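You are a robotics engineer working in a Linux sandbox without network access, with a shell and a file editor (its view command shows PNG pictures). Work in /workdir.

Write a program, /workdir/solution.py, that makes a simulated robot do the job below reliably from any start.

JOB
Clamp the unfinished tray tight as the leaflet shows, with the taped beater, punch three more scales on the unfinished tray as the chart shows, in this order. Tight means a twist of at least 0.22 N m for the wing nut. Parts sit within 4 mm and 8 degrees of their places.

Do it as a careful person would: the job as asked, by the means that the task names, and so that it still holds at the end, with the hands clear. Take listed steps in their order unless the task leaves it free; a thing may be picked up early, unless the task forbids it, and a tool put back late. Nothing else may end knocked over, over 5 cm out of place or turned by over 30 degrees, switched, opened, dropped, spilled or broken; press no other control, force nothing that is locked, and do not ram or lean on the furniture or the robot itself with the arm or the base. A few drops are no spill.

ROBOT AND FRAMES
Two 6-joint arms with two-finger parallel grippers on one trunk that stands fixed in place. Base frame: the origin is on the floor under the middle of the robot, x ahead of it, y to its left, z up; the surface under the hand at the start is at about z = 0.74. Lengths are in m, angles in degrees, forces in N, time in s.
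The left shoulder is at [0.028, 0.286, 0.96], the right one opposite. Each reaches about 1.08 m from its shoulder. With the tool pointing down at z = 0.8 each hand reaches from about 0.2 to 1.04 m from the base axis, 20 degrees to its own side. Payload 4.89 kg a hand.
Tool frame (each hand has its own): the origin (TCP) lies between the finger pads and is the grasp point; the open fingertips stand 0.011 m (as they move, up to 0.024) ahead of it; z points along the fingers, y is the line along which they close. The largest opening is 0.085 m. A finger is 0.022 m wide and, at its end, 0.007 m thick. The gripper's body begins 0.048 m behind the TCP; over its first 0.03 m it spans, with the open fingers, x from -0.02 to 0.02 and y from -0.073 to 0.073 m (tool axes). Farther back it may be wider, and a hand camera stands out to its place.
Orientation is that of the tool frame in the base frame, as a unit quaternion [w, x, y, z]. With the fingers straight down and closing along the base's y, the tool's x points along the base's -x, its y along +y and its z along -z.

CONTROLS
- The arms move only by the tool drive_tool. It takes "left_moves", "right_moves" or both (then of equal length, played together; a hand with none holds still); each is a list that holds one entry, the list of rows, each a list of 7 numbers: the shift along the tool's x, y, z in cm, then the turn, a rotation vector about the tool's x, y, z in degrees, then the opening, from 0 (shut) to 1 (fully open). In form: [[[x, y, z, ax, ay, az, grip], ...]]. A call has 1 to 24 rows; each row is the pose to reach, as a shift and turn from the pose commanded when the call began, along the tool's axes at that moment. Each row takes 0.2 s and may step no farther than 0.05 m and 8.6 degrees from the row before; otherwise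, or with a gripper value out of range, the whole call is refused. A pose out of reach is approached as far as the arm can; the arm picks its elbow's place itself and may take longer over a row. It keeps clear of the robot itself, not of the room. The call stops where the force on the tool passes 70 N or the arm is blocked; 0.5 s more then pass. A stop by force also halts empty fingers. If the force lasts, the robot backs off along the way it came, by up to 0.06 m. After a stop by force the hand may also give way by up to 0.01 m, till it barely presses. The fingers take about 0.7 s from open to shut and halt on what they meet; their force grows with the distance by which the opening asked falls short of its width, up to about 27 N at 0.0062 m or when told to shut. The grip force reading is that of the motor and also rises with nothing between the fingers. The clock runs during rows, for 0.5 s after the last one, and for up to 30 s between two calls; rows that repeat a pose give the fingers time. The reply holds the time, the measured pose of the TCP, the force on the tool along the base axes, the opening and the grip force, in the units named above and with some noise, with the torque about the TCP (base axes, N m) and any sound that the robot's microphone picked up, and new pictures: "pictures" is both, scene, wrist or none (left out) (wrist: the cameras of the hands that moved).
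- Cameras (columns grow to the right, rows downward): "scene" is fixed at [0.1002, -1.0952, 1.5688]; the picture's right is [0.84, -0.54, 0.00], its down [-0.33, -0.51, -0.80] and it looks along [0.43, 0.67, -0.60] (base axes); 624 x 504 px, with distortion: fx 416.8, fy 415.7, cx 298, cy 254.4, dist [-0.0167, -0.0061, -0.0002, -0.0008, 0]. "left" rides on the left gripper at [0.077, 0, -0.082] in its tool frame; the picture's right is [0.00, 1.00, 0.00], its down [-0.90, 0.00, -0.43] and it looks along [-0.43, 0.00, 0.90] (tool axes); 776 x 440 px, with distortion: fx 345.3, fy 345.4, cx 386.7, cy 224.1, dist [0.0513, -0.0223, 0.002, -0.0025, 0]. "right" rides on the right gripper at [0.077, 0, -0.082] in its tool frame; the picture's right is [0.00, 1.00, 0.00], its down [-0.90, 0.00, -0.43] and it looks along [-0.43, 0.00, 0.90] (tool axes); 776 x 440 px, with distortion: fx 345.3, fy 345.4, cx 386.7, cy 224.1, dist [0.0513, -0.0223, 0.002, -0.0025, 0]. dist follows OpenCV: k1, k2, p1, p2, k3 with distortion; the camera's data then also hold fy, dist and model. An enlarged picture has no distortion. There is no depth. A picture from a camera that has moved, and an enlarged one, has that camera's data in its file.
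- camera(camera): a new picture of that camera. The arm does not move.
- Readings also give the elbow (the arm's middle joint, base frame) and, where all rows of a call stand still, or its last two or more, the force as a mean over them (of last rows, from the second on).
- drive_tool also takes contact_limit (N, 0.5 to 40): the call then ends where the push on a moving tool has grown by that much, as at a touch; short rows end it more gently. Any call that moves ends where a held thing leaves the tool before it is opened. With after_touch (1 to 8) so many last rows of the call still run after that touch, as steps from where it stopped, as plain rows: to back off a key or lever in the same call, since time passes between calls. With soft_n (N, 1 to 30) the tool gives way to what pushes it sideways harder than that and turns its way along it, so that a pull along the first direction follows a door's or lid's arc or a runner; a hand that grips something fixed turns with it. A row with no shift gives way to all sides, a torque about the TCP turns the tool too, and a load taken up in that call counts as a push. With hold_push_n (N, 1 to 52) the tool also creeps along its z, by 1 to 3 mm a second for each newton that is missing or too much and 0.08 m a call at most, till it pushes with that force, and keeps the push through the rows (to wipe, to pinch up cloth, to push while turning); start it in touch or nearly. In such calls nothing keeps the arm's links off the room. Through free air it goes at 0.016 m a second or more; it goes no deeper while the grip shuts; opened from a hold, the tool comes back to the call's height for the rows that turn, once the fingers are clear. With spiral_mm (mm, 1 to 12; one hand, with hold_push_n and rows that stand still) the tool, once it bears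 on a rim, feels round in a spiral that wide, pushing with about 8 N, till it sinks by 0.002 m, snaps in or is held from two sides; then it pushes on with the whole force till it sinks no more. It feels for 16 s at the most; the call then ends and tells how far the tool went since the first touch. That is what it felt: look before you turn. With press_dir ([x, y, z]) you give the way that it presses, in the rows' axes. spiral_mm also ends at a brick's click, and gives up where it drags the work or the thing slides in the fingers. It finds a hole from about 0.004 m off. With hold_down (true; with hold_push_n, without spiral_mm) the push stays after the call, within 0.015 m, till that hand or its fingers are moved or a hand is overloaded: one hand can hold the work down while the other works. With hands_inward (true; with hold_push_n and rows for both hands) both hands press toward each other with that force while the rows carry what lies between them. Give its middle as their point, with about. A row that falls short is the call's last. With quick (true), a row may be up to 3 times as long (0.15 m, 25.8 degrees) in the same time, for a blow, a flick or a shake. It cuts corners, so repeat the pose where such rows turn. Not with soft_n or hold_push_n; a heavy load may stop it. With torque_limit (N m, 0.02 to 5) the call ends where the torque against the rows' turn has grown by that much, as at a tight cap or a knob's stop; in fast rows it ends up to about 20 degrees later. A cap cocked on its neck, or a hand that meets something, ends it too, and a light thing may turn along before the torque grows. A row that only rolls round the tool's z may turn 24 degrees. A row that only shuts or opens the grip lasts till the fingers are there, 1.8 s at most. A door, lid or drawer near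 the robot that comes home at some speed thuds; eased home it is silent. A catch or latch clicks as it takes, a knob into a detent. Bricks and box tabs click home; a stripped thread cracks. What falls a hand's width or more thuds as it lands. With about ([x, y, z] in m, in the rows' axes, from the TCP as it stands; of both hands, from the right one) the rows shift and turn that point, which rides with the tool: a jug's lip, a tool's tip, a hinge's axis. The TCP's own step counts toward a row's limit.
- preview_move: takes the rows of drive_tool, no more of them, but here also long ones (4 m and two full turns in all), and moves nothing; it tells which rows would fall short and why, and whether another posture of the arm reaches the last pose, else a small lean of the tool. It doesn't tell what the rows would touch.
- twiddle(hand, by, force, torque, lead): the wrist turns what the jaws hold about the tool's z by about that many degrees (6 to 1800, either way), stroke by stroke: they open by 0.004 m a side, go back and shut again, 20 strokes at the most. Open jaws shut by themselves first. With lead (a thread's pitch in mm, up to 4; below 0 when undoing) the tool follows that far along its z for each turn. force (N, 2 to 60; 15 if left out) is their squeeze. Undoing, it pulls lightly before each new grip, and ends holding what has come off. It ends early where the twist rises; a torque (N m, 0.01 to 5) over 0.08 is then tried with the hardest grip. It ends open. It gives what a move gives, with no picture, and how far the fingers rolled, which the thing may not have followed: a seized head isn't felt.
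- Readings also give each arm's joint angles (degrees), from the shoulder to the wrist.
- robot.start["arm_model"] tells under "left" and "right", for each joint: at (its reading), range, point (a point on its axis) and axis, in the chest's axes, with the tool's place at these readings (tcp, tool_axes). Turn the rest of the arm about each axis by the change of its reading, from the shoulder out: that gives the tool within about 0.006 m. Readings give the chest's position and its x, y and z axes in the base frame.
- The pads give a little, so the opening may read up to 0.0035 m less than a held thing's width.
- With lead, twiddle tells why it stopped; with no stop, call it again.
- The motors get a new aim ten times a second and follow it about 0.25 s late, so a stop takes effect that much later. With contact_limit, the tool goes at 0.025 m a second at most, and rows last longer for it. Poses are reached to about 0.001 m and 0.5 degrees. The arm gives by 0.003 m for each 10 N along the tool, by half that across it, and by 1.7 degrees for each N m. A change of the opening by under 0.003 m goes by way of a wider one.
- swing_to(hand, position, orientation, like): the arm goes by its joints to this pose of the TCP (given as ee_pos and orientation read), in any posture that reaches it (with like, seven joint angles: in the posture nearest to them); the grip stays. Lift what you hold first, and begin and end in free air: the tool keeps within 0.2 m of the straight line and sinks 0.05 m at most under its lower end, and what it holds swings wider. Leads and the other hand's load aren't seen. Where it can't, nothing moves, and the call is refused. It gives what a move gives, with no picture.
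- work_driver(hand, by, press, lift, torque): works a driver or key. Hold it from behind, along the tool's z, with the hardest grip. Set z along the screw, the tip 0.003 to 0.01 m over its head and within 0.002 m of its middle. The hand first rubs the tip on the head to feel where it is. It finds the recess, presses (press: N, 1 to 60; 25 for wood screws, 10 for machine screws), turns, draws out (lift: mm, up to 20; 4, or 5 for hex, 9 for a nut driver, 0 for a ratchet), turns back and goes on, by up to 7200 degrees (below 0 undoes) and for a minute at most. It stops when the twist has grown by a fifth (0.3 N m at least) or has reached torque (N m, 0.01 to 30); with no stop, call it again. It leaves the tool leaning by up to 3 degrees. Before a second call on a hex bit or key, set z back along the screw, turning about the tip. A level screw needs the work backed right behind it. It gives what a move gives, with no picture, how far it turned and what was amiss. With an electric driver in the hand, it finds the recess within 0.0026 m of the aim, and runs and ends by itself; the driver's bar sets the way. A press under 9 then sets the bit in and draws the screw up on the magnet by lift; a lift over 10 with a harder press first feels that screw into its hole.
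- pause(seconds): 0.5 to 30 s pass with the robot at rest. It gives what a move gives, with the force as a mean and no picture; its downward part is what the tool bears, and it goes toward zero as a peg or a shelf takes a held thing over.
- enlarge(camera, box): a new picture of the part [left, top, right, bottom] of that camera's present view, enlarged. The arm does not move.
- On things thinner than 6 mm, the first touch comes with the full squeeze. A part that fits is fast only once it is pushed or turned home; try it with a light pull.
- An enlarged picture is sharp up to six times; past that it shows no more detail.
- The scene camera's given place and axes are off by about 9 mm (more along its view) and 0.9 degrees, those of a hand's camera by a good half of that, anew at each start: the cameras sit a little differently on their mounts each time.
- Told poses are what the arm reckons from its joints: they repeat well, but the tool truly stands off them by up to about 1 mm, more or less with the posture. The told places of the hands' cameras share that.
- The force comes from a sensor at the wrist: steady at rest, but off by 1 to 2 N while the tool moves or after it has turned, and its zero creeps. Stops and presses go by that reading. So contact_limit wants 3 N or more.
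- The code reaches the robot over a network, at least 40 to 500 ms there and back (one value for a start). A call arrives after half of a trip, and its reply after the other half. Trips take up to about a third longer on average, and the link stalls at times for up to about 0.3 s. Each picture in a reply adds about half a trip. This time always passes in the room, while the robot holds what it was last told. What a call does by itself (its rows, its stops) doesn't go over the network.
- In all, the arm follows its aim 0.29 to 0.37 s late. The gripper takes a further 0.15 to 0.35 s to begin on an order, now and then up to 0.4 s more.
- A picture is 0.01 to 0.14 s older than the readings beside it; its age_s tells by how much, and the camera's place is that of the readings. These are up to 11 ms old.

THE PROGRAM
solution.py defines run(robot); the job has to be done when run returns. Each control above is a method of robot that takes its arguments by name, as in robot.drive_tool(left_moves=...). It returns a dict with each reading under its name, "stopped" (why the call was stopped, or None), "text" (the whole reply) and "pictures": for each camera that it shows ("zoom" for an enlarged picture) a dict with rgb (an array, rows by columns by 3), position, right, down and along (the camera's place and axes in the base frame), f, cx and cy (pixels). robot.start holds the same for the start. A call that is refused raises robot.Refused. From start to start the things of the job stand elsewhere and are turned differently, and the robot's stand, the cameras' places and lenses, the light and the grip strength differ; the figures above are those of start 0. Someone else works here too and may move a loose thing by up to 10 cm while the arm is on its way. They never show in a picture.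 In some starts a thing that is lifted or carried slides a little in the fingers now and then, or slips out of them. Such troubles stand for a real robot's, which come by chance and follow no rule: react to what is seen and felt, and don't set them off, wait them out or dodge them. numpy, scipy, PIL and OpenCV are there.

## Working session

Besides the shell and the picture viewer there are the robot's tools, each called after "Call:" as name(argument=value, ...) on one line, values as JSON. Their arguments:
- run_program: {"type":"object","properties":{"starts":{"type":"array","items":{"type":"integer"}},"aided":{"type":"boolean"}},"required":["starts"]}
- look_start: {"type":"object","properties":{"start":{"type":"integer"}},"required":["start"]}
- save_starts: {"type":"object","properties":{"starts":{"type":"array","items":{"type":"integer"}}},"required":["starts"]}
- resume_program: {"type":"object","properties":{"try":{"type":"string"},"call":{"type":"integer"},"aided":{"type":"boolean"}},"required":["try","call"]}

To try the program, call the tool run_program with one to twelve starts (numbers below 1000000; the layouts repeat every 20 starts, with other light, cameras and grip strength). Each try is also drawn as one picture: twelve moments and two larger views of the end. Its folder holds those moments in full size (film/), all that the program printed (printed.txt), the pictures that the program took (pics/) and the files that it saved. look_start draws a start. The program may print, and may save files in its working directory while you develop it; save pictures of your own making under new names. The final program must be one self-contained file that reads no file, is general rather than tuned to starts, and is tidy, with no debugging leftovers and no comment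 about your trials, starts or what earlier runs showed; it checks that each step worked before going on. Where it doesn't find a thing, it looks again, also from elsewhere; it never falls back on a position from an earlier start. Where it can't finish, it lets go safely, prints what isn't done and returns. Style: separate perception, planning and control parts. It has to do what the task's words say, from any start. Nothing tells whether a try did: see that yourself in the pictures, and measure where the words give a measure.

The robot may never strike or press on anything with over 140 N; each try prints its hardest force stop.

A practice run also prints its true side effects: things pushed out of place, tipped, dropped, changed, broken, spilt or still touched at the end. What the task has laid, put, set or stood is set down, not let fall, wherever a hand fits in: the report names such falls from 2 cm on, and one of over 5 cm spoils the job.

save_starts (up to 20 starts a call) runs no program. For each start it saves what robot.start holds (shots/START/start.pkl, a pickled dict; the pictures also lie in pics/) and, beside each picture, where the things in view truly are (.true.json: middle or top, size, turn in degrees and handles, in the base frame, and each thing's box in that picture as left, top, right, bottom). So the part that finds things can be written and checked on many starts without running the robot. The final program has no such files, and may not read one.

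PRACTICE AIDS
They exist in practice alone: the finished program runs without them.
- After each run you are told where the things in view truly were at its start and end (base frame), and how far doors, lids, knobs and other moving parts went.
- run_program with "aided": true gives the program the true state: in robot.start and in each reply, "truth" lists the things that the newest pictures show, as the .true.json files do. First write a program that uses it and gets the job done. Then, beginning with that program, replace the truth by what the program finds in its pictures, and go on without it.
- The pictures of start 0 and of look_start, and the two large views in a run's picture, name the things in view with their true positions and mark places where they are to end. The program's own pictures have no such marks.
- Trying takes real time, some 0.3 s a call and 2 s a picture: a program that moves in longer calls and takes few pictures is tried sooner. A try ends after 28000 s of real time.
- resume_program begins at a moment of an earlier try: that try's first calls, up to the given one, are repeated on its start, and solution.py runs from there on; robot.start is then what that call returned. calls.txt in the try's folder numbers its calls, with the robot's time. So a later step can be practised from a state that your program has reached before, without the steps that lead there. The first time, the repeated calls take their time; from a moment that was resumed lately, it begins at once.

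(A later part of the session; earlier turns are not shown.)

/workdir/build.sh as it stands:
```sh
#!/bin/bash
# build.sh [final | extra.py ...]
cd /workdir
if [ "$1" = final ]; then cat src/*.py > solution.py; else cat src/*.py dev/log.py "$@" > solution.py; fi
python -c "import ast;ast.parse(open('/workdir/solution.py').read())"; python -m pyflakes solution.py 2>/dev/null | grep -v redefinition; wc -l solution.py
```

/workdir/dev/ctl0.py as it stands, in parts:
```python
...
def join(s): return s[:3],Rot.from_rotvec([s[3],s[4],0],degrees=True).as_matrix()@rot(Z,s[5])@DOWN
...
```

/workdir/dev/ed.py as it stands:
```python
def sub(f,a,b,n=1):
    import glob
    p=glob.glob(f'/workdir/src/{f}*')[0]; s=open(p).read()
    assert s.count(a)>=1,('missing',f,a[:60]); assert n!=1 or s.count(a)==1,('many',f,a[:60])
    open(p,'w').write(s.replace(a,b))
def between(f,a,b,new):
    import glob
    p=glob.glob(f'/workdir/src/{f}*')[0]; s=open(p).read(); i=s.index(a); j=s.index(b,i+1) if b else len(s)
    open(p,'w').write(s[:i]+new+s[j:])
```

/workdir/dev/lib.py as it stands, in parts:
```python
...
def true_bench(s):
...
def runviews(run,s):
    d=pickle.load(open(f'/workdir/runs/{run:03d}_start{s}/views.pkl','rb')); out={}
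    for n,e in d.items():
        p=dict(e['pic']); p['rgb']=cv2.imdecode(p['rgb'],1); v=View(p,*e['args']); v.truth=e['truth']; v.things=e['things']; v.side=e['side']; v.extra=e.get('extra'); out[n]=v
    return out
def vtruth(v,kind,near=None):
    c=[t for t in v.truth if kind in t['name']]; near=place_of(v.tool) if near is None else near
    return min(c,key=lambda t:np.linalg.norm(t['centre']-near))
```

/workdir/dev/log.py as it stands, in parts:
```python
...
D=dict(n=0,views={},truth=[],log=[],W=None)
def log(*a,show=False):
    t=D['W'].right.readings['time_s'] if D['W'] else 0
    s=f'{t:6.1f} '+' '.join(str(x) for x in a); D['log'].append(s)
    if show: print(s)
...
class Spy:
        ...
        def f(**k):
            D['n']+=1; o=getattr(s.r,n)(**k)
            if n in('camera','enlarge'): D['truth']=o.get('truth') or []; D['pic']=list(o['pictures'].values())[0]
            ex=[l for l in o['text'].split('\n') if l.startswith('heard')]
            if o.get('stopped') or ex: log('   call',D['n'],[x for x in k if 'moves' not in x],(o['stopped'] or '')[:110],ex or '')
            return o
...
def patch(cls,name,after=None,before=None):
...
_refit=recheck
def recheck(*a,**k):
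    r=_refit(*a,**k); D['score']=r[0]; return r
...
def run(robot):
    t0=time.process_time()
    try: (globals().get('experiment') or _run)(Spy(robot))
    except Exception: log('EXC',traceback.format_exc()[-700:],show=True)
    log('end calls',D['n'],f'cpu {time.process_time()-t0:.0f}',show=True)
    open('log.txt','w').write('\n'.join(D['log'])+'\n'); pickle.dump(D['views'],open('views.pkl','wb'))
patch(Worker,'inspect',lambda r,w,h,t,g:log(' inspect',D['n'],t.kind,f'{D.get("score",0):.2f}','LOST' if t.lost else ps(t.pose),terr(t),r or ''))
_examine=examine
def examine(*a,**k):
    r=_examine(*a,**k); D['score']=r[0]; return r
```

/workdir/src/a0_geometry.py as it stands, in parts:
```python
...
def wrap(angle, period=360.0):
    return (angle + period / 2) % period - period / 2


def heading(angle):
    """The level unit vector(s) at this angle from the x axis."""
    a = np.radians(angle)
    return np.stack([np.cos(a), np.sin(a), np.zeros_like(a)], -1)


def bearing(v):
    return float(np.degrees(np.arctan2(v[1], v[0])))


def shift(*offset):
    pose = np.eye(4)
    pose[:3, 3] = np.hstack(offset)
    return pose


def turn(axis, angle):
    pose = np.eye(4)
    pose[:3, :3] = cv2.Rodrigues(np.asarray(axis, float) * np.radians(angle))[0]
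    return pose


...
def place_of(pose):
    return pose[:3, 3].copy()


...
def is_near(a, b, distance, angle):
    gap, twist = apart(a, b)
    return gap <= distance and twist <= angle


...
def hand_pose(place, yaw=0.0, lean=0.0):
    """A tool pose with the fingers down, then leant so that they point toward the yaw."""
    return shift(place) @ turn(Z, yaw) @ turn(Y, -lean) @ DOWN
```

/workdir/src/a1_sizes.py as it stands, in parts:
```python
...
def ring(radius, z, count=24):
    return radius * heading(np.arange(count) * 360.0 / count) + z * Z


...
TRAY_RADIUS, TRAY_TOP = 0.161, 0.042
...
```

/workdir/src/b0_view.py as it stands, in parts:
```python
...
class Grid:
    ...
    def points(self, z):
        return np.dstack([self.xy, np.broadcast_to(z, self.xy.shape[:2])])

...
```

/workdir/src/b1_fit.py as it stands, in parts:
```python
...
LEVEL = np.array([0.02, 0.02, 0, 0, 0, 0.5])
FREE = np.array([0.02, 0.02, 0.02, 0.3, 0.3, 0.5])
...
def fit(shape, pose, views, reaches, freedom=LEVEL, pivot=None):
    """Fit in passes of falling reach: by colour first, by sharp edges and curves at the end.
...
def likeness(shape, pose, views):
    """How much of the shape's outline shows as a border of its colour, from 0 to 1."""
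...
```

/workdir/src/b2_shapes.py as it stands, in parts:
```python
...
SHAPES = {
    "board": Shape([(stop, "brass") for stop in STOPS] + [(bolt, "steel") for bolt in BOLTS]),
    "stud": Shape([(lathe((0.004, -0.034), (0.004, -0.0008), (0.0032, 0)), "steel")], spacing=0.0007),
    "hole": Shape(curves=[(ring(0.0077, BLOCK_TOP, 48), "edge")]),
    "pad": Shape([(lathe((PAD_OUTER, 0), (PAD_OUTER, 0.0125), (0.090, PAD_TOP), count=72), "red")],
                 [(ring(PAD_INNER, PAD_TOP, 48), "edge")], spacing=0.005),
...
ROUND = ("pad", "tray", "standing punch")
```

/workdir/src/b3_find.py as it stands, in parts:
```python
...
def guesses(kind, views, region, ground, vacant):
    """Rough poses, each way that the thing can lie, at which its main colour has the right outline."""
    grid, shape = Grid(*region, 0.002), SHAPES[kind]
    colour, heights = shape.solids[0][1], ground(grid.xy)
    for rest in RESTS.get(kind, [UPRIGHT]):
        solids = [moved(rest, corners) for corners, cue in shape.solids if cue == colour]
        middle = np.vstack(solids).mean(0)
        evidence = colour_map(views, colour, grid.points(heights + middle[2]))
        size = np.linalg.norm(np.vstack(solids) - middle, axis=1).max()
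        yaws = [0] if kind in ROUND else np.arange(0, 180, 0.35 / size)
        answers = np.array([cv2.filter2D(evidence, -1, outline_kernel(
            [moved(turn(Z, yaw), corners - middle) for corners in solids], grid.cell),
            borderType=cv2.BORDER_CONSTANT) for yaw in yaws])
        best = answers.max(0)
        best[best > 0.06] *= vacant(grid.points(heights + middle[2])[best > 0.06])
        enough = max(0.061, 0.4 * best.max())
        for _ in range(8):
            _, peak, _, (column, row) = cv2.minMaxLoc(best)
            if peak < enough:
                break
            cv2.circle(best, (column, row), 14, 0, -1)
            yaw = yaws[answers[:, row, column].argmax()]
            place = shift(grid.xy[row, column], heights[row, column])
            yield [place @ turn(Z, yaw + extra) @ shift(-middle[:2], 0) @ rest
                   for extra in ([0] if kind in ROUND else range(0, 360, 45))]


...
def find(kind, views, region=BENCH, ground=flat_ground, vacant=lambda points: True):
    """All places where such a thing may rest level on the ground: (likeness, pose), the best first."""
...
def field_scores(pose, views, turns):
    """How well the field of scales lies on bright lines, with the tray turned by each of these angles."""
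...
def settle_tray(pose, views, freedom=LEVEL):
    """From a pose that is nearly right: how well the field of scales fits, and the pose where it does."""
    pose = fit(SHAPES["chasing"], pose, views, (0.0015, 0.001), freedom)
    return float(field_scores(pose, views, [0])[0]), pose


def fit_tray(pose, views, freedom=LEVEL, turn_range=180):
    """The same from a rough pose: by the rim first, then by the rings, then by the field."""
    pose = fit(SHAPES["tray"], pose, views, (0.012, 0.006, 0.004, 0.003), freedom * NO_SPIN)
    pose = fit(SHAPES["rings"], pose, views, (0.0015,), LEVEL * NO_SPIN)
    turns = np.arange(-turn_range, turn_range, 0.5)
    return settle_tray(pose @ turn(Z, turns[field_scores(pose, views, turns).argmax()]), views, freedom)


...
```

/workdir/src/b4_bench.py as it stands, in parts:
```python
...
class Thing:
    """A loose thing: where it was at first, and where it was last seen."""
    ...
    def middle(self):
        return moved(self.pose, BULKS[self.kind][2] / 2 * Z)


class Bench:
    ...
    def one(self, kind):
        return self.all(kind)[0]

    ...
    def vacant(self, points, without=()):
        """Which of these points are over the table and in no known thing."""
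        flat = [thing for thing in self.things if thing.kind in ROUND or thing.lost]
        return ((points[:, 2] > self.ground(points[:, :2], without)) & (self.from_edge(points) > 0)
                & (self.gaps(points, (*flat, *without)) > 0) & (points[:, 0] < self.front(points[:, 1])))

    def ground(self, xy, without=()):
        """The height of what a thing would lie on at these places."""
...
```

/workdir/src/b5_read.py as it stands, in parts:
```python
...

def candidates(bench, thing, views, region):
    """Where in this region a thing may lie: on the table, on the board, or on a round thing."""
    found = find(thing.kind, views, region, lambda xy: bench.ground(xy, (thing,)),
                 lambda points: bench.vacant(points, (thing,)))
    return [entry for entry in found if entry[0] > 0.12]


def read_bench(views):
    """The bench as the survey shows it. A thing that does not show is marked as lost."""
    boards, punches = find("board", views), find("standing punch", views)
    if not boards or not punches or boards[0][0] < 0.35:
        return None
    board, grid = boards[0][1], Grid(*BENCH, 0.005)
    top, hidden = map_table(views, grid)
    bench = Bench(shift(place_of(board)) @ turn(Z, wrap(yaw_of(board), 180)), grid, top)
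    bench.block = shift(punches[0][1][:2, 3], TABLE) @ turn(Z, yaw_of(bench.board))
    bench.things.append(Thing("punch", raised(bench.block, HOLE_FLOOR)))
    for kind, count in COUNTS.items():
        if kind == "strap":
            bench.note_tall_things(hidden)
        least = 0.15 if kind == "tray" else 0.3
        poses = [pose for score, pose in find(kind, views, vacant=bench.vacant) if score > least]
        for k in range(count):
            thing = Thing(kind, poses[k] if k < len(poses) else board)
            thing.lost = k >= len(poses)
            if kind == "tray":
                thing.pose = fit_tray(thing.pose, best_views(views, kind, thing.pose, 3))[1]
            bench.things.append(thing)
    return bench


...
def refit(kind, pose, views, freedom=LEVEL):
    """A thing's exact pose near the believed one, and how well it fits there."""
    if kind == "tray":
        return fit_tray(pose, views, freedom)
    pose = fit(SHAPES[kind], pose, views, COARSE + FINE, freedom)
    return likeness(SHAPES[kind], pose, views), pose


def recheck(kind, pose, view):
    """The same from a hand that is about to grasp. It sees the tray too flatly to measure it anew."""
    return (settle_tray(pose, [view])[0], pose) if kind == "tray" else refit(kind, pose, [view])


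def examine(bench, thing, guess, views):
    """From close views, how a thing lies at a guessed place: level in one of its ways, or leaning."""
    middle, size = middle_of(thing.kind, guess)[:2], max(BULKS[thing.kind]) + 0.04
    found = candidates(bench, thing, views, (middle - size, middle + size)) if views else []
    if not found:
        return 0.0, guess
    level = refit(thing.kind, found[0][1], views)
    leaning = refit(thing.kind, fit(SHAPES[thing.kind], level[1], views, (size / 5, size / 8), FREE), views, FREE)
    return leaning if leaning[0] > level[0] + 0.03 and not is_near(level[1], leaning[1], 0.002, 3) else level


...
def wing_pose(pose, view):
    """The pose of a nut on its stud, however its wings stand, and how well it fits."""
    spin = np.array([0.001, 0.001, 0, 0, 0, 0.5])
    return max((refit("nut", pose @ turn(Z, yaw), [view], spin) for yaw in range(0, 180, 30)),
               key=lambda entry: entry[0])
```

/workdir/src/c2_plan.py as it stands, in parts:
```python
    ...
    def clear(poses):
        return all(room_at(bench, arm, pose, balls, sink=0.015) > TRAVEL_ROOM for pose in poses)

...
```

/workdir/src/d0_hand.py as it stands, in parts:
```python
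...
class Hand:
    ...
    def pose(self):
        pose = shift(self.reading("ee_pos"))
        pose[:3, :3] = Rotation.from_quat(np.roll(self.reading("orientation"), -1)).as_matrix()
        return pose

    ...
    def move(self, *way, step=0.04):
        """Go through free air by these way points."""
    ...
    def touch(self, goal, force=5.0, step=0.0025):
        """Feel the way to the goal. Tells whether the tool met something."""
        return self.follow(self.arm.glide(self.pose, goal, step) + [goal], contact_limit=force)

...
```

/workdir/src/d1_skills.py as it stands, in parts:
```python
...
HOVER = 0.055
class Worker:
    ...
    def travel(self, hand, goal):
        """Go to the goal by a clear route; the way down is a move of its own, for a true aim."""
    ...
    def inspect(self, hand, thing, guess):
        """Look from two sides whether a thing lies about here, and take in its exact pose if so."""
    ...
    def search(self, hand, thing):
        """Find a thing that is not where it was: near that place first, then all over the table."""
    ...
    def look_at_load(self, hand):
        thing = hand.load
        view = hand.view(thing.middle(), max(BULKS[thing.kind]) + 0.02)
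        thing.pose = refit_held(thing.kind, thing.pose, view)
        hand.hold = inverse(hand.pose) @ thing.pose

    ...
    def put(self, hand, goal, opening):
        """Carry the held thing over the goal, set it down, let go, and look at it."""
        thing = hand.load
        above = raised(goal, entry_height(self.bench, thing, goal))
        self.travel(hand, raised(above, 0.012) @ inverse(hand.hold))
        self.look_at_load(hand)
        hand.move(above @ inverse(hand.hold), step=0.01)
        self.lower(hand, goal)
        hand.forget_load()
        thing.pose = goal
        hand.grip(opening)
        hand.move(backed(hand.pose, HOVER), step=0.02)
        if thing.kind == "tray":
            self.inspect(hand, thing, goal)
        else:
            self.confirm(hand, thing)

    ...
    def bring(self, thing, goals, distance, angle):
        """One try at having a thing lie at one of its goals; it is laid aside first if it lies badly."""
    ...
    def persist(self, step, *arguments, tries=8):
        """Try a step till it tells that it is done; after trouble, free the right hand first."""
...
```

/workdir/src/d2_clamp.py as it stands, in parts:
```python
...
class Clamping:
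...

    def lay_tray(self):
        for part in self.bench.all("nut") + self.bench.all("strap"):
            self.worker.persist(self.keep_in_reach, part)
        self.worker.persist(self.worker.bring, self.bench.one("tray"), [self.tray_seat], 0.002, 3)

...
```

Call:
run_program(starts=[20,21,22,23,28,29], aided=true)

```text
start 20: the program ran to its end; ended at 1160 s after 562 calls; force stops 0; side effects: none; picture: runs/040_start20/film.png
truly, at the start (base frame, m): ring pad middle [0.689, -0.206, 0.747], turned -168.0 degrees; unfinished tray middle [0.706, -0.603, 0.761], turned 170.0 degrees; clamp strap middle [0.312, -0.109, 0.746], turned 55.0 degrees; clamp strap middle [0.43, -0.456, 0.746], turned -36.0 degrees; wing nut middle [0.288, -0.004, 0.753], turned -156.0 degrees; wing nut middle [0.29, -0.404, 0.753], turned -140.0 degrees; taped beater middle [0.53, 0.135, 0.755], turned -3.0 degrees; orange punch middle [0.639, 0.03, 0.796], turned 0.0 degrees
truly, at the end (base frame, m): ring pad middle [0.455, -0.131, 0.777], turned -168.0 degrees; unfinished tray middle [0.45, -0.13, 0.805], turned -89.0 degrees; clamp strap middle [0.7, -0.08, 0.746], turned 45.0 degrees; clamp strap middle [0.43, -0.456, 0.746], turned -36.0 degrees; wing nut middle [0.288, -0.004, 0.753], turned -156.0 degrees; wing nut middle [0.29, -0.404, 0.753], turned -140.0 degrees; taped beater middle [0.53, 0.135, 0.755], turned -3.0 degrees
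truly, parts that move: light switch rocker turns from -7 (shut) to 7 (open) degrees: 7 at the start, 7 to 7 on the way, 7 at the end
Trying again: the tray is nowhere to be seen.
Trying again: the tray is nowhere to be seen.
Trying again: the tray is nowhere to be seen.
Trying again: the tray is nowhere to be seen.
Trying again: the tray is nowhere to be seen.
Trying again: the tray is nowhere to be seen.
Trying again: the tray is nowhere to be seen.
1160.0 EXC Traceback (most recent call last):
  File "solution.py", line 1744, in run
    try: (globals().get('experiment') or _run)(Spy(robot))
         ~~~~~~~~~~~~~~~~~~~~~~~~~~~~~~~~~~~~~^^^^^^^^^^^^
  File "solution.py", line 1684, in run
    step()
    ~~~~^^
  File "solution.py", line 1577, in lay_tray
    self.worker.persist(self.worker.bring, self.bench.one("tray"), [self.tray_seat], 0.002, 3)
    ~~~~~~~~~~~~~~~~~~~^^^^^^^^^^^^^^^^^^^^^^^^^^^^^^^^^^^^^^^^^^^^^^^^^^^^^^^^^^^^^^^^^^^^^^^
  File "solution.py", line 1537, in persist
    raise Trouble("it did not work in several tries")
<run_path>.Trouble: it did not work in several tries

1160.0 end calls 562 cpu 79

start 21: the program ran to its end; ended at 1381 s after 654 calls; force stops 0; side effects: none; picture: runs/040_start21/film.png
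truly, at the start (base frame, m): ring pad middle [0.687, -0.352, 0.747], turned 176.0 degrees; unfinished tray middle [0.623, -0.68, 0.761], turned -95.0 degrees; clamp strap middle [0.303, -0.113, 0.746], turned -155.0 degrees; clamp strap middle [0.292, -0.262, 0.746], turned -82.0 degrees; wing nut middle [0.34, 0.051, 0.753], turned 64.0 degrees; wing nut middle [0.279, -0.402, 0.753], turned -172.0 degrees; taped beater middle [0.594, 0.044, 0.755], turned -16.0 degrees; orange punch middle [0.639, -0.07, 0.796], turned 0.0 degrees
truly, at the end (base frame, m): ring pad middle [0.456, -0.231, 0.777], turned 179.0 degrees; unfinished tray middle [0.455, -0.226, 0.805], turned -89.0 degrees; clamp strap middle [0.699, -0.26, 0.746], turned -180.0 degrees; clamp strap middle [0.67, -0.35, 0.746], turned -180.0 degrees; wing nut middle [0.34, 0.051, 0.753], turned 64.0 degrees; wing nut middle [0.369, -0.529, 0.753], turned 135.0 degrees; taped beater middle [0.594, 0.044, 0.755], turned -16.0 degrees
truly, parts that move: light switch rocker turns from -7 (shut) to 7 (open) degrees: 7 at the start, 7 to 7 on the way, 7 at the end
Trying again: the fingers met something on their way to the strap.
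Trying again: the tray is nowhere to be seen.
Trying again: the tray is nowhere to be seen.
Trying again: the tray is nowhere to be seen.
Trying again: the tray is nowhere to be seen.
Trying again: the tray is nowhere to be seen.
Trying again: the tray is nowhere to be seen.
Trying again: the tray is nowhere to be seen.
1381.0 EXC Traceback (most recent call last):
  File "solution.py", line 1744, in run
    try: (globals().get('experiment') or _run)(Spy(robot))
         ~~~~~~~~~~~~~~~~~~~~~~~~~~~~~~~~~~~~~^^^^^^^^^^^^
  File "solution.py", line 1684, in run
    step()
    ~~~~^^
  File "solution.py", line 1577, in lay_tray
    self.worker.persist(self.worker.bring, self.bench.one("tray"), [self.tray_seat], 0.002, 3)
    ~~~~~~~~~~~~~~~~~~~^^^^^^^^^^^^^^^^^^^^^^^^^^^^^^^^^^^^^^^^^^^^^^^^^^^^^^^^^^^^^^^^^^^^^^^
  File "solution.py", line 1537, in persist
    raise Trouble("it did not work in several tries")
<run_path>.Trouble: it did not work in several tries

1381.0 end calls 654 cpu 88

start 22: the program ran to its end; ended at 1449 s after 674 calls; force stops 0; side effects: none; picture: runs/040_start22/film.png
truly, at the start (base frame, m): ring pad middle [0.737, -0.149, 0.747], turned -91.0 degrees; unfinished tray middle [0.557, -0.542, 0.761], turned 91.0 degrees; clamp strap middle [0.375, -0.044, 0.746], turned -86.0 degrees; clamp strap middle [0.332, -0.238, 0.746], turned 92.0 degrees; wing nut middle [0.321, 0.199, 0.753], turned -148.0 degrees; wing nut middle [0.505, -0.337, 0.753], turned -8.0 degrees; taped beater middle [0.54, 0.183, 0.755], turned 167.0 degrees; orange punch middle [0.689, 0.08, 0.796], turned 0.0 degrees
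truly, at the end (base frame, m): ring pad middle [0.506, -0.08, 0.777], turned -90.0 degrees; unfinished tray middle [0.505, -0.084, 0.805], turned -92.0 degrees; clamp strap middle [0.699, -0.23, 0.746], turned -90.0 degrees; clamp strap middle [0.332, -0.238, 0.746], turned 92.0 degrees; wing nut middle [0.729, -0.019, 0.753], turned -135.0 degrees; taped beater middle [0.54, 0.183, 0.755], turned 167.0 degrees
truly, parts that move: light switch rocker turns from -7 (shut) to 7 (open) degrees: 7 at the start, 7 to 7 on the way, 7 at the end
Trying again: the tray is nowhere to be seen.
Trying again: the tray is nowhere to be seen.
Trying again: the tray is nowhere to be seen.
Trying again: the tray is nowhere to be seen.
Trying again: the tray is nowhere to be seen.
Trying again: the tray is nowhere to be seen.
Trying again: the tray is nowhere to be seen.
1448.9 EXC Traceback (most recent call last):
  File "solution.py", line 1744, in run
    try: (globals().get('experiment') or _run)(Spy(robot))
         ~~~~~~~~~~~~~~~~~~~~~~~~~~~~~~~~~~~~~^^^^^^^^^^^^
  File "solution.py", line 1684, in run
    step()
    ~~~~^^
  File "solution.py", line 1577, in lay_tray
    self.worker.persist(self.worker.bring, self.bench.one("tray"), [self.tray_seat], 0.002, 3)
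    ~~~~~~~~~~~~~~~~~~~^^^^^^^^^^^^^^^^^^^^^^^^^^^^^^^^^^^^^^^^^^^^^^^^^^^^^^^^^^^^^^^^^^^^^^^
  File "solution.py", line 1537, in persist
    raise Trouble("it did not work in several tries")
<run_path>.Trouble: it did not work in several tries

1448.9 end calls 674 cpu 84

start 23: the program ran to its end; ended at 1218 s after 619 calls; force stops 0; side effects: none; picture: runs/040_start23/film.png
truly, at the start (base frame, m): ring pad middle [0.781, -0.31, 0.747], turned 35.0 degrees; unfinished tray middle [0.746, -0.667, 0.761], turned 164.0 degrees; clamp strap middle [0.496, -0.48, 0.746], turned 20.0 degrees; clamp strap middle [0.399, -0.279, 0.746], turned 11.0 degrees; wing nut middle [0.397, -0.091, 0.753], turned 86.0 degrees; wing nut middle [0.411, -0.418, 0.753], turned 104.0 degrees; taped beater middle [0.663, 0.094, 0.755], turned -4.0 degrees; orange punch middle [0.739, -0.02, 0.796], turned 0.0 degrees
truly, at the end (base frame, m): ring pad middle [0.556, -0.18, 0.777], turned 38.0 degrees; unfinished tray middle [0.556, -0.176, 0.805], turned -91.0 degrees; clamp strap middle [0.496, -0.48, 0.746], turned 20.0 degrees; clamp strap middle [0.394, -0.332, 0.746], turned -1.0 degrees; wing nut middle [0.79, -0.2, 0.753], turned 90.0 degrees; wing nut middle [0.411, -0.418, 0.753], turned 104.0 degrees; taped beater middle [0.663, 0.094, 0.755], turned -4.0 degrees
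truly, parts that move: light switch rocker turns from -7 (shut) to 7 (open) degrees: 7 at the start, 7 to 7 on the way, 7 at the end
Trying again: the nut slipped out of the fingers.
Trying again: the strap is no longer where it was.
Trying again: the tray is nowhere to be seen.
Trying again: the tray is nowhere to be seen.
Trying again: the tray is nowhere to be seen.
Trying again: the tray is nowhere to be seen.
Trying again: the tray is nowhere to be seen.
Trying again: the tray is nowhere to be seen.
Trying again: the tray is nowhere to be seen.
1218.0 EXC Traceback (most recent call last):
  File "solution.py", line 1744, in run
    try: (globals().get('experiment') or _run)(Spy(robot))
         ~~~~~~~~~~~~~~~~~~~~~~~~~~~~~~~~~~~~~^^^^^^^^^^^^
  File "solution.py", line 1684, in run
    step()
    ~~~~^^
  File "solution.py", line 1577, in lay_tray
    self.worker.persist(self.worker.bring, self.bench.one("tray"), [self.tray_seat], 0.002, 3)
    ~~~~~~~~~~~~~~~~~~~^^^^^^^^^^^^^^^^^^^^^^^^^^^^^^^^^^^^^^^^^^^^^^^^^^^^^^^^^^^^^^^^^^^^^^^
  File "solution.py", line 1537, in persist
    raise Trouble("it did not work in several tries")
<run_path>.Trouble: it did not work in several tries

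1218.0 end calls 619 cpu 91

start 28: the program ran to its end; ended at 1248 s after 539 calls; force stops 0; side effects: none; picture: runs/040_start28/film.png
truly, at the start (base frame, m): ring pad middle [0.694, -0.155, 0.747], turned -172.0 degrees; unfinished tray middle [0.729, -0.612, 0.761], turned -92.0 degrees; clamp strap middle [0.304, -0.046, 0.746], turned -41.0 degrees; clamp strap middle [0.349, -0.402, 0.746], turned -36.0 degrees; wing nut middle [0.294, 0.052, 0.753], turned 45.0 degrees; wing nut middle [0.454, -0.404, 0.753], turned 147.0 degrees; taped beater middle [0.524, 0.15, 0.755], turned -8.0 degrees; orange punch middle [0.639, 0.03, 0.796], turned 0.0 degrees; clamping leaflet middle [0.914, -0.184, 0.873], turned -90.0 degrees
truly, at the end (base frame, m): ring pad middle [0.455, -0.13, 0.777], turned -173.0 degrees; unfinished tray middle [0.455, -0.134, 0.805], turned -93.0 degrees; clamp strap middle [0.699, -0.139, 0.746], turned 0.0 degrees; clamp strap middle [0.349, -0.402, 0.746], turned -36.0 degrees; wing nut middle [0.294, 0.052, 0.753], turned 45.0 degrees; wing nut middle [0.454, -0.404, 0.753], turned 147.0 degrees; taped beater middle [0.524, 0.15, 0.755], turned -8.0 degrees
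truly, parts that move: light switch rocker turns from -7 (shut) to 7 (open) degrees: 7 at the start, 7 to 7 on the way, 7 at the end
Trying again: the tray is nowhere to be seen.
Trying again: the tray is nowhere to be seen.
Trying again: the tray is nowhere to be seen.
Trying again: the tray is nowhere to be seen.
Trying again: the tray is nowhere to be seen.
Trying again: the tray is nowhere to be seen.
Trying again: the tray is nowhere to be seen.
1247.9 EXC Traceback (most recent call last):
  File "solution.py", line 1744, in run
    try: (globals().get('experiment') or _run)(Spy(robot))
         ~~~~~~~~~~~~~~~~~~~~~~~~~~~~~~~~~~~~~^^^^^^^^^^^^
  File "solution.py", line 1684, in run
    step()
    ~~~~^^
  File "solution.py", line 1577, in lay_tray
    self.worker.persist(self.worker.bring, self.bench.one("tray"), [self.tray_seat], 0.002, 3)
    ~~~~~~~~~~~~~~~~~~~^^^^^^^^^^^^^^^^^^^^^^^^^^^^^^^^^^^^^^^^^^^^^^^^^^^^^^^^^^^^^^^^^^^^^^^
  File "solution.py", line 1537, in persist
    raise Trouble("it did not work in several tries")
<run_path>.Trouble: it did not work in several tries

1247.9 end calls 539 cpu 77

start 29: the program ran to its end; ended at 1135 s after 562 calls; force stops 0; side effects: none; picture: runs/040_start29/film.png
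truly, at the start (base frame, m): ring pad middle [0.772, -0.169, 0.747], turned 14.0 degrees; unfinished tray middle [0.792, -0.557, 0.761], turned -144.0 degrees; clamp strap middle [0.518, -0.408, 0.746], turned 141.0 degrees; clamp strap middle [0.425, -0.388, 0.746], turned 179.0 degrees; wing nut middle [0.379, -0.334, 0.753], turned 161.0 degrees; taped beater middle [0.644, 0.138, 0.755], turned 168.0 degrees; orange punch middle [0.739, 0.03, 0.796], turned 0.0 degrees
truly, at the end (base frame, m): ring pad middle [0.555, -0.13, 0.777], turned 18.0 degrees; unfinished tray middle [0.551, -0.13, 0.805], turned -89.0 degrees; clamp strap middle [0.518, -0.408, 0.746], turned 141.0 degrees; clamp strap middle [0.425, -0.388, 0.746], turned 179.0 degrees; wing nut middle [0.46, -0.47, 0.753], turned -135.0 degrees; wing nut middle [0.379, -0.334, 0.753], turned 161.0 degrees; taped beater middle [0.644, 0.138, 0.755], turned 168.0 degrees
truly, parts that move: light switch rocker turns from -7 (shut) to 7 (open) degrees: 7 at the start, 7 to 7 on the way, 7 at the end
Trying again: the tray is nowhere to be seen.
Trying again: the tray is nowhere to be seen.
Trying again: the tray is nowhere to be seen.
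Trying again: the tray is nowhere to be seen.
Trying again: the tray is nowhere to be seen.
Trying again: the tray is nowhere to be seen.
Trying again: the tray is nowhere to be seen.
1134.8 EXC Traceback (most recent call last):
  File "solution.py", line 1744, in run
    try: (globals().get('experiment') or _run)(Spy(robot))
         ~~~~~~~~~~~~~~~~~~~~~~~~~~~~~~~~~~~~~^^^^^^^^^^^^
  File "solution.py", line 1684, in run
    step()
    ~~~~^^
  File "solution.py", line 1577, in lay_tray
    self.worker.persist(self.worker.bring, self.bench.one("tray"), [self.tray_seat], 0.002, 3)
    ~~~~~~~~~~~~~~~~~~~^^^^^^^^^^^^^^^^^^^^^^^^^^^^^^^^^^^^^^^^^^^^^^^^^^^^^^^^^^^^^^^^^^^^^^^
  File "solution.py", line 1537, in persist
    raise Trouble("it did not work in several tries")
<run_path>.Trouble: it did not work in several tries

1134.8 end calls 562 cpu 75
```

```bash
cd /workdir; for s in 20 21 22; do grep -A12 "confirm.*tray" runs/040_start$s/log.txt | cut -c1-170 | head -13; done; grep -B5 "met something" runs/040_start21/log.txt | cut -c1-170
```

```text
 150.1  confirm 63 tray 0.51 (705.9,-603.5,740.0 y170.6 t0.0) err[-0.1 -0.5  0. ] yaw0.6 tilt 0.0/0 
 154.3   touch False left [ 0.1 -0.5 -0.4] F [ 0.2 -0.1 -0.6]
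 155.7 take 66 tray (600.1,-694.8,768.4 y130.5 t123.2) w 0.006 cost 0 
 165.7  load 70 tray slid [0. 0. 0.] 0.0 err[ 4.7  1.4 -1.9] yaw-0.7 tilt 0.3/2
 172.6    call 73 ['contact_limit'] stopped in row 16 (right hand): the force on the tool changed by as much as was asked; the commanded pose now  
 176.3   touch True left [ 0.4 -0.1  5.2] F [-0.1  0.2 -1.5]
 190.6  inspect 80 tray 0.00 LOST err[5.4 0.2 0. ] yaw-1.0 tilt 0.0/0 
 190.6 put 80 (455.4,-129.8,784.0 y-90.0 t0.0) 
 266.4  inspect 118 tray 0.00 LOST err[5.4 0.2 0. ] yaw-1.0 tilt 0.0/0 
 285.5  inspect 128 tray 0.00 LOST err[5.4 0.2 0. ] yaw-1.0 tilt 0.0/0 
 325.8 search 148 tray (455.4,-129.8,784.0 y-90.0 t0.0) err[5.4 0.2 0. ] yaw-1.0 tilt 0.0/0 !the tray is nowhere to be seen
 406.0  inspect 187 tray 0.00 LOST err[5.4 0.2 0. ] yaw-1.0 tilt 0.0/0 
 424.9  inspect 197 tray 0.00 LOST err[5.4 0.2 0. ] yaw-1.0 tilt 0.0/0 
 241.8  confirm 105 tray 0.63 (623.2,-681.2,740.0 y-94.2 t0.0) err[ 0.2 -1.2  0. ] yaw0.8 tilt 0.0/0 
 246.4   touch False left [-0.7  0.7  0.8] F [0.5 0.  0.2]
 248.7 take 108 tray (565.8,-808.3,770.0 y155.6 t122.9) w 0.006 cost 0 
 257.8  load 112 tray slid [0. 0. 0.] 0.0 err[ 0.3 -3.7 -6.1] yaw-0.2 tilt 0.2/1
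 265.1    call 115 ['contact_limit'] stopped in row 16 (right hand): the force on the tool changed by as much as was asked; the commanded pose now  
 269.1   touch True left [-0.3 -0.4  3.5] F [ 0.2  0.2 -3.6]
 281.3  inspect 121 tray 0.00 LOST err[ 0.2 -4.1  0. ] yaw-1.0 tilt 0.0/0 
 281.3 put 121 (455.2,-230.1,784.0 y-90.0 t0.0) 
 299.9  inspect 131 tray 0.00 LOST err[ 0.2 -4.1  0. ] yaw-1.0 tilt 0.0/0 
 318.4  inspect 141 tray 0.00 LOST err[ 0.2 -4.1  0. ] yaw-1.0 tilt 0.0/0 
 353.3  inspect 158 tray 0.00 LOST err[ 0.2 -4.1  0. ] yaw-1.0 tilt 0.0/0 
 373.4  inspect 168 tray 0.00 LOST err[ 0.2 -4.1  0. ] yaw-1.0 tilt 0.0/0 
 393.9  inspect 178 tray 0.00 LOST err[ 0.2 -4.1  0. ] yaw-1.0 tilt 0.0/0 
 185.9  confirm 78 tray 0.70 (556.5,-541.5,740.0 y91.7 t0.0) err[-0.5  0.5  0. ] yaw0.7 tilt 0.0/0 
 190.7   touch False left [-0.2 -0.4  0.2] F [-0.1  0.3 -0.2]
 193.1 take 81 tray (630.0,-660.6,769.8 y31.3 t123.2) w 0.0053 cost 0 
 205.5  load 85 tray slid [-5.2 -6.8 -5.7] 3.8 err[0.6 7.1 0.3] yaw2.2 tilt 2.4/3
 213.0    call 88 ['contact_limit'] stopped in row 14 (right hand): the force on the tool changed by as much as was asked; the commanded pose now  
 216.6   touch True left [-0.5  0.4  8.9] F [ 0.2  0.  -3.1]
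 231.2  inspect 94 tray 0.00 LOST err[0.  3.9 0. ] yaw1.9 tilt 0.0/0 
 231.2 put 94 (505.0,-80.1,784.0 y-90.1 t0.0) 
 309.7  inspect 132 tray 0.00 LOST err[0.  3.9 0. ] yaw1.9 tilt 0.0/0 
 329.1  inspect 142 tray 0.00 LOST err[0.  3.9 0. ] yaw1.9 tilt 0.0/0 
 401.6 search 176 tray (505.0,-80.1,784.0 y-90.1 t0.0) err[0.  3.9 0. ] yaw1.9 tilt 0.0/0 !the tray is nowhere to be seen
 484.6  inspect 215 tray 0.00 LOST err[0.  3.9 0. ] yaw1.9 tilt 0.0/0 
 504.2  inspect 225 tray 0.00 LOST err[0.  3.9 0. ] yaw1.9 tilt 0.0/0 
 146.5  confirm 59 nut 0.86 (369.7,-530.0,740.0 y135.4 t0.0) err[ 0.7 -1.   0.2] yaw0.4 tilt 0.0/0 
 146.5 put 59 (370.0,-530.0,740.0 y135.0 t0.0) 
 154.5  confirm 62 strap 0.88 (303.4,-112.9,740.0 y25.0 t0.0) err[0.4 0.1 0. ] yaw-0.0 tilt 0.0/0 
 156.5    call 64 ['contact_limit'] stopped in row 7 (right hand): the force on the tool changed by as much as was asked; the commanded pose now l 
 158.7   touch True left [ 0.8 -0.1  8.2] F [1.3 0.2 0.7]
 158.7 take 64 strap (304.2,-113.0,774.7 y-154.9 t179.7) w 0.0421 cost 0 !the fingers met something on their way to the strap
```

```bash
cd /workdir; grep -A8 "met something" runs/040_start21/log.txt | cut -c1-170; sed -n 62,66p runs/040_start21/calls.txt | cut -c1-300; grep -B3 -A14 "slipped" runs/040_start23/log.txt | cut -c1-150
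cd dev; cat > t7.py <<'EOF'
from lib import *
ims=[]
for s,n in((20,80),(21,121)):
    V=runviews(40,s); b,_=true_bench(s%20)
    for t,(k,p) in zip(b.things,V[n].things): pass
    b.things=[Thing(k,p) for k,p in V[n].things]; t=b.one('tray'); vs=[V[k] for k in sorted(V) if n-4<k<=n]
    m=t.middle()[:2]
    print(len(vs),find('tray',vs,(m-.2,m+.2),lambda xy:b.ground(xy,(t,)),lambda p:b.vacant(p,(t,))), refit('tray',t.pose,vs))
EOF
python t7.py
```

```text
 158.7 take 64 strap (304.2,-113.0,774.7 y-154.9 t179.7) w 0.0421 cost 0 !the fingers met something on their way to the strap
 181.2  inspect 75 strap 0.94 (293.4,-142.0,740.0 y-156.4 t0.0) err[0.4 0.  0. ] yaw-0.4 tilt 0.0/0 
 181.2 search 75 strap (293.4,-142.0,740.0 y-156.4 t0.0) err[0.4 0.  0. ] yaw-0.4 tilt 0.0/0 
 186.4  confirm 77 strap 0.88 (293.7,-141.6,740.0 y-156.3 t0.0) err[0.7 0.4 0. ] yaw-0.3 tilt 0.0/0 
 191.0   touch False left [ 0.2  0.2 -0.5] F [-0.2  0.2  0.3]
 193.3 take 80 strap (293.8,-141.5,766.0 y-156.5 t179.7) w 0.0239 cost 0 
 200.2  load 83 strap slid [ 0.1 -0.2 -0. ] 0.0 err[ 0.8 -0.6 -0.2] yaw-0.3 tilt 0.2/0
 202.3    call 85 ['contact_limit'] stopped in row 6 (right hand): the force on the tool changed by as much as was asked; the commanded pose now l 
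 204.2   touch True left [0.3 0.  8.5] F [ 0.2 -0.1 -0.2]
62 154.7 s enlarge
63 156.5 s drive_tool
64 158.7 s drive_tool
65 160.5 s drive_tool
66 164.2 s drive_tool
 122.5   touch False left [-0.3  0.4 -0.1] F [ 0.1  0.2 -0.5]
 124.5 take 51 nut (396.8,-91.1,767.9 y175.2 t179.9) w 0.0452 cost 0 
 124.5    call 52 [] stopped in row 18 (right hand): the held thing left the tool; the commanded pose is now the measured one 
 130.2 put 53 (790.0,-200.0,740.0 y90.0 t0.0) !the nut slipped out of the fingers
 155.8  inspect 65 nut 0.65 (595.4,-145.3,784.0 y86.8 t0.0) err[ 0.4 -0.3  0.2] yaw-0.2 tilt 0.0/0 
 155.8 search 65 nut (595.4,-145.3,784.0 y86.8 t0.0) err[ 0.4 -0.3  0.2] yaw-0.2 tilt 0.0/0 
 161.3  confirm 67 nut 0.57 (595.7,-145.3,784.0 y86.9 t0.0) err[ 0.7 -0.3  0.2] yaw-0.1 tilt 0.0/0 
 165.3   touch False left [ 0.8  0.1 -0.4] F [-0.5 -0.4  0.2]
 167.2 take 70 nut (596.5,-145.3,811.6 y177.1 t179.8) w 0.0452 cost 0 
 171.6  load 73 nut slid [ 0.4 -0.1  0. ] 0.0 err[ 0.3 -0.1  0.5] yaw0.2 tilt 0.4/0
 173.2    call 75 ['contact_limit'] stopped in row 7 (right hand): the force on the tool changed by as much as was asked; the commanded pose now l 
 175.1   touch True left [-0.1  0.   8. ] F [-0.1  0.   1. ]
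 178.0  confirm 78 nut 0.91 (790.1,-199.8,740.0 y90.4 t0.0) err[0.1 0.2 0.2] yaw0.4 tilt 0.0/0 
 178.0 put 78 (790.0,-200.0,740.0 y90.0 t0.0) 
 183.8  confirm 81 strap 0.00 (399.6,-278.7,740.0 y-168.8 t0.0) err[ 5.6 48.3  0. ] yaw11.2 tilt 0.0/0 !the strap is no longer where it was
 183.8 take 81 strap (399.4,-278.7,822.3 y-168.6 t179.6) w 0.05 cost 0 !the strap is no longer where it was
 204.0  inspect 92 strap 0.93 (394.0,-331.5,740.0 y179.4 t0.0) err[-0.   0.5  0. ] yaw0.4 tilt 0.0/0 
 204.0 search 92 strap (394.0,-331.5,740.0 y179.4 t0.0) err[-0.   0.5  0. ] yaw0.4 tilt 0.0/0 
2 [(0.06517451741433952, array([[ 0.9951, -0.0986,  0.    ,  0.4556],
       [ 0.0986,  0.9951,  0.    , -0.13  ],
       [ 0.    ,  0.    ,  1.    ,  0.77  ],
       [ 0.    ,  0.    ,  0.    ,  1.    ]]))] (0.8623936176300049, array([[ 0.0165,  0.9999,  0.    ,  0.4514],
       [-0.9999,  0.0165,  0.    , -0.1303],
       [ 0.    ,  0.    ,  1.    ,  0.784 ],
       [ 0.    ,  0.    ,  0.    ,  1.    ]]))
2 [(0.013784193059782306, array([[ 0.9988, -0.0485,  0.    ,  0.4573],
       [ 0.0485,  0.9988,  0.    , -0.229 ],
       [ 0.    ,  0.    ,  1.    ,  0.77  ],
       [ 0.    ,  0.    ,  0.    ,  1.    ]]))] (0.8117988705635071, array([[ 0.0182,  0.9998,  0.    ,  0.4558],
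       [-0.9998,  0.0182,  0.    , -0.227 ],
       [ 0.    ,  0.    ,  1.    ,  0.784 ],
       [ 0.    ,  0.    ,  0.    ,  1.    ]]))
```

```bash
cd /workdir/dev; cat > e.py <<'EOF'
from ed import *
sub('b5','''    found = find(thing.kind, views, region, lambda xy: bench.ground(xy, (thing,)),
                 lambda points: bench.vacant(points, (thing,)))
''','''    feet = ring(0.06, 0, 6)[:, :2] if thing.kind in ROUND else [0]

    def ground(xy):
        return np.max([bench.ground(xy + foot, (thing,)) for foot in feet], 0)

    found = find(thing.kind, views, region, ground, lambda points: bench.vacant(points, (thing,)))
''')
sub('b5','''    found = candidates(bench, thing, views, (middle - size, middle + size)) if views else []
    if not found:
        return 0.0, guess
    level = refit(thing.kind, found[0][1], views)
''','''    if not views:
        return 0.0, guess
    starts = [guess] + [pose for _, pose in candidates(bench, thing, views, (middle - size, middle + size))[:1]]
    level = best(refit(thing.kind, start, views) for start in starts)
''')
sub('b5','''    return max((refit("nut", pose @ turn(Z, yaw), [view], spin) for yaw in range(0, 180, 30)),
               key=lambda entry: entry[0])''','''    return best(refit("nut", pose @ turn(Z, yaw), [view], spin) for yaw in range(0, 180, 30))''')
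sub('b5','''def candidates(''','''def best(fits):
    """The best of these pairs of a score and a pose."""
    return max(fits, key=lambda entry: entry[0])


def candidates(''')
sub('b3','best = answers.max(0)\n        best[best > 0.06] *= vacant(grid.points(heights + middle[2])[best > 0.06])\n        enough = max(0.061, 0.4 * best.max())','peaks = answers.max(0)\n        peaks[peaks > 0.06] *= vacant(grid.points(heights + middle[2])[peaks > 0.06])\n        enough = max(0.061, 0.4 * peaks.max())')
sub('b3','minMaxLoc(best)','minMaxLoc(peaks)'); sub('b3','circle(best,','circle(peaks,')
EOF
python e.py; cat > t7.py <<'EOF'
from lib import *
import re
for s in(20,21,22,23,28,29):
    L=open(f'../runs/040_start{s}/log.txt').read()
    n=int(re.search(r'inspect (\d+) tray',L)[1]); c=int(re.search(r'confirm (\d+) tray',L)[1]); l=int(re.search(r'load (\d+) tray',L)[1])
    V=runviews(40,s); b,_=true_bench(s%20)
    b.things=[Thing(k,p) for k,p in V[n].things]; t=b.one('tray'); vs=[V[k] for k in sorted(V) if n-4<k<=n]
    m=t.middle()[:2]; e=examine(b,t,t.pose,vs)
    print(s,[round(x[0],2) for x in candidates(b,t,vs,(m-.2,m+.2))], round(e[0],2),(1000*(e[1][:2,3]-vtruth(vs[-1],'tray')['centre'][:2])).round(1),end=' | ')
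    v=V[c]; P=dict(v.things)['tray']
    for fr in(LEVEL,FREE):
        print([round(settle_tray(shift(d*heading(a))@P,[v],fr)[0],2) for d,a in((0,0.),(.02,0.),(.03,90.),(.05,200.),(.08,300.))],end=' ')
    print([round(likeness(SHAPES['tray'],shift(d*heading(a))@P,[v]),2) for d,a in((0,0.),(.02,0.),(.03,90.))])
    print('    ',re.search(r'load \d+ tray.*',L)[0], '|', re.search(r'inspect \d+ tray.*',L)[0][25:])
EOF
python t7.py
```

```text
20 [0.27] 0.86 [ 1.5 -0.3] | [0.51, 0.25, 0.4, 0.14, 0.25] [0.52, 0.27, 0.41, 0.14, 0.24] [0.03, 0.0, 0.03]
     load 70 tray slid [0. 0. 0.] 0.0 err[ 4.7  1.4 -1.9] yaw-0.7 tilt 0.3/2 |  err[5.4 0.2 0. ] yaw-1.0 tilt 0.0/0 
21 [0.32] 0.81 [ 0.8 -1. ] | [0.63, 0.39, 0.27, 0.25, 0.07] [0.64, 0.39, 0.29, 0.24, 0.09] [0.01, 0.09, 0.01]
     load 112 tray slid [0. 0. 0.] 0.0 err[ 0.3 -3.7 -6.1] yaw-0.2 tilt 0.2/1 | T err[ 0.2 -4.1  0. ] yaw-1.0 tilt 0.0/0 
22 [0.26] 0.83 [ 0.3 -0.4] | [0.7, 0.4, 0.4, 0.42, 0.19] [0.72, 0.42, 0.41, 0.43, 0.2] [-0.0, 0.05, 0.04]
     load 85 tray slid [-5.2 -6.8 -5.7] 3.8 err[0.6 7.1 0.3] yaw2.2 tilt 2.4/3 |  err[0.  3.9 0. ] yaw1.9 tilt 0.0/0 
23 [0.28] 0.86 [0.2 0.2] | [0.57, 0.3, 0.3, 0.14, 0.1] [0.58, 0.31, 0.3, 0.15, 0.12] [0.09, 0.01, -0.01]
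     load 103 tray slid [-0.  0.  0.] 0.0 err[-0.5 -3.9 -5.9] yaw0.8 tilt 0.3/2 | T err[-1.1 -3.8  0. ] yaw1.0 tilt 0.0/0 
28 [0.35] 0.76 [ 1.  -0.8] | [0.72, 0.45, 0.38, 0.37, 0.39] [0.74, 0.53, 0.4, 0.37, 0.4] [0.23, 0.11, -0.1]
     load 69 tray slid [-0. -0.  0.] 0.0 err[ 1.8  4.  -3.6] yaw2.8 tilt 0.3/2 |  err[0.7 3.7 0. ] yaw2.9 tilt 0.0/0 
29 [0.29] 0.88 [0.  0.3] | [0.64, 0.27, 0.27, 0.22, 0.3] [0.67, 0.26, 0.27, 0.23, 0.31] [0.22, 0.11, 0.05]
     load 70 tray slid [-0. -0.  0.] 0.0 err[ 2.   0.3 -0.7] yaw-0.3 tilt 0.2/1 |  err[3.7 0.  0. ] yaw-1.0 tilt 0.0/0 
```

```bash
cd /workdir/dev; cat > t7.py <<'EOF'
from lib import *
import re
for s in(20,21,22,23,28,29):
    L=open(f'../runs/040_start{s}/log.txt').read()
    n=int(re.search(r'inspect (\d+) tray',L)[1]); c=int(re.search(r'confirm (\d+) tray',L)[1])
    V=runviews(40,s)
    def con(P,vs):
        P=settle_tray(P,vs)[1]; f=field_scores(P,vs,[0,-3,-2,2,3]); return round(float((f[0]-f[1:].mean())/(f[1:].mean()+.15)),2)
    v=V[c]; P=dict(v.things)['tray']
    print(s,[con(shift(d*heading(a))@P,[v]) for d,a in((0,0.),(.02,0.),(.03,90.),(.05,200.),(.08,300.),(.03,250.))],end=' ')
    vs=[V[k] for k in sorted(V) if n-4<k<=n]; P=fit_tray(dict(vs[0].things)['tray'],vs)[1]
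    print([con(shift(d*heading(a))@P@turn(Z,y),vs) for d,a,y in((0,0.,0),(0,0.,6.5),(.008,0.,0),(.03,90.,0))])
EOF
python t7.py
```

```text
20 [0.51, -0.01, 0.01, 0.01, 0.02, -0.0] [1.17, 0.38, 0.12, 0.01]
21 [0.69, 0.02, 0.05, -0.01, 0.16, -0.01] [1.25, 0.34, 0.11, -0.01]
22 [0.69, 0.13, 0.01, 0.03, 0.01, 0.01] [1.27, 0.39, 0.11, 0.04]
23 [0.6, 0.14, 0.04, -0.02, 0.02, 0.06] [1.24, 0.39, 0.11, 0.03]
28 [0.79, 0.1, 0.0, 0.05, 0.02, 0.11] [1.21, 0.33, 0.1, 0.04]
29 [0.65, -0.06, 0.08, 0.02, 0.04, -0.01] [1.28, 0.38, 0.15, -0.01]
```

```bash
cd /workdir/dev; cat > e.py <<'EOF'
from ed import *
sub('b3','''    """From a pose that is nearly right: how well the field of scales fits, and the pose where it does."""
    pose = fit(SHAPES["chasing"], pose, views, (0.0015, 0.001), freedom)
    return float(field_scores(pose, views, [0])[0]), pose
''','''    """From a pose that is nearly right: how clearly the field of scales fits, and the pose where it does."""
    pose = fit(SHAPES["chasing"], pose, views, (0.0015, 0.001), freedom)
    score, *beside = field_scores(pose, views, (0, -3, -2, 2, 3))
    return float((score - np.mean(beside)) / (np.mean(beside) + 0.15)), pose
''')
between('b5','def recheck','def examine','''def recheck(kind, pose, view):
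    """The same from a hand that is about to grasp. That sees the tray too flatly to measure it anew."""
    return (1.6 * settle_tray(pose, [view])[0], pose) if kind == "tray" else refit(kind, pose, [view])


''')
between('b5','''    if kind == "tray":
        score, slid''','    sag =','')
sub('d1','''        self.look_at_load(hand)
''','''        if thing.kind != "tray":
            self.look_at_load(hand)
''')
sub('d2','''        self.worker.persist(self.worker.bring, self.bench.one("tray"), [self.tray_seat], 0.002, 3)
''','''        self.worker.persist(self.seat_tray, self.bench.one("tray"), tries=10)
''')
sub('d2','''    def lay_tray(self):''','''    def seat_tray(self, tray):
        """Set the tray on the pad, then push it to the very middle with the fingertips at its rim."""
        hand, middle = self.hand, place_of(self.tray_seat)
        if not self.worker.bring(tray, [self.tray_seat], 0.011, 5):
            return False
        if not is_near(tray.pose, self.tray_seat, 0.0016, 5):
            for way in heading(np.arange(45.0, 360, 90)):
                if (place_of(tray.pose) - middle) @ way > 0.0008:
                    rim = middle + (TRAY_RADIUS + 0.011) * way + (TRAY_TOP + 0.015) * Z
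                    goal = hand_pose(rim, wrap(bearing(way), 180))
                    hand.opening = 0.002
                    self.worker.travel(hand, shift(0.016 * way) @ goal)
                    hand.touch(goal, 15.0, 0.002)
                    hand.move(shift(0.008 * way) @ goal, shift(0.008 * way + HOVER * Z) @ goal)
            self.worker.inspect(hand, tray, self.tray_seat)
        return not tray.lost and is_near(tray.pose, self.tray_seat, 0.002, 5)

    def lay_tray(self):''')
EOF
python e.py
cat >> log.py <<'EOF'
import builtins,collections
D['said']=collections.Counter(); D['states']={}
class Abort(BaseException): pass
def print(*a):
    s=' '.join(map(str,a))
    if s.startswith('Trying'):
        log(s); D['said'][s]+=1; s=f"{D['W'].right.readings['time_s']:.0f} {s[14:]}"
    builtins.print(s)
    if max(D['said'].values(),default=0)>=D.get('repeat',3) and 'slipped' not in D['said'].most_common(1)[0][0]: D['said'].clear(); raise Abort(s)
def checkpoint(name):
    w=D['W']; b=dict(w.bench.__dict__); b['things']=[dict(kind=t.kind,home=t.home,pose=t.pose,held=t.held,lost=t.lost) for t in w.bench.things]; b.pop('grid'); b['inland']=b['inland']>0
    D['states'][name]=dict(n=D['n'],bench=b,hands={h.side:dict(opening=h.opening,mount=h.mount,wood=h.wood,hold=h.hold,held_width=h.held_width,load=h.load and h.load.kind) for h in(w.left,w.right)})
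    log('== checkpoint',name,D['n'])
for _n in('lay_tray','start_nuts','tighten_nuts'): patch(Clamping,_n,lambda r,c,_n=_n:checkpoint(_n))
EOF
python - <<'EOF'
s=open('log.py').read()
s=s.replace("    except Exception: log('EXC',traceback.format_exc()[-700:],show=True)","    except Abort: log('ABORT',show=True)\n    except Exception as e: log('EXC',traceback.format_exc()); print('EXC',traceback.extract_tb(e.__traceback__)[-1].name,repr(e)[:150])")
s=s.replace("pickle.dump(D['views'],open('views.pkl','wb'))","pickle.dump(D['views'],open('views.pkl','wb')); pickle.dump(D['states'],open('states.pkl','wb'))")
open('log.py','w').write(s)
EOF
cd ..; ./build.sh
```

```text
1790 solution.py
```

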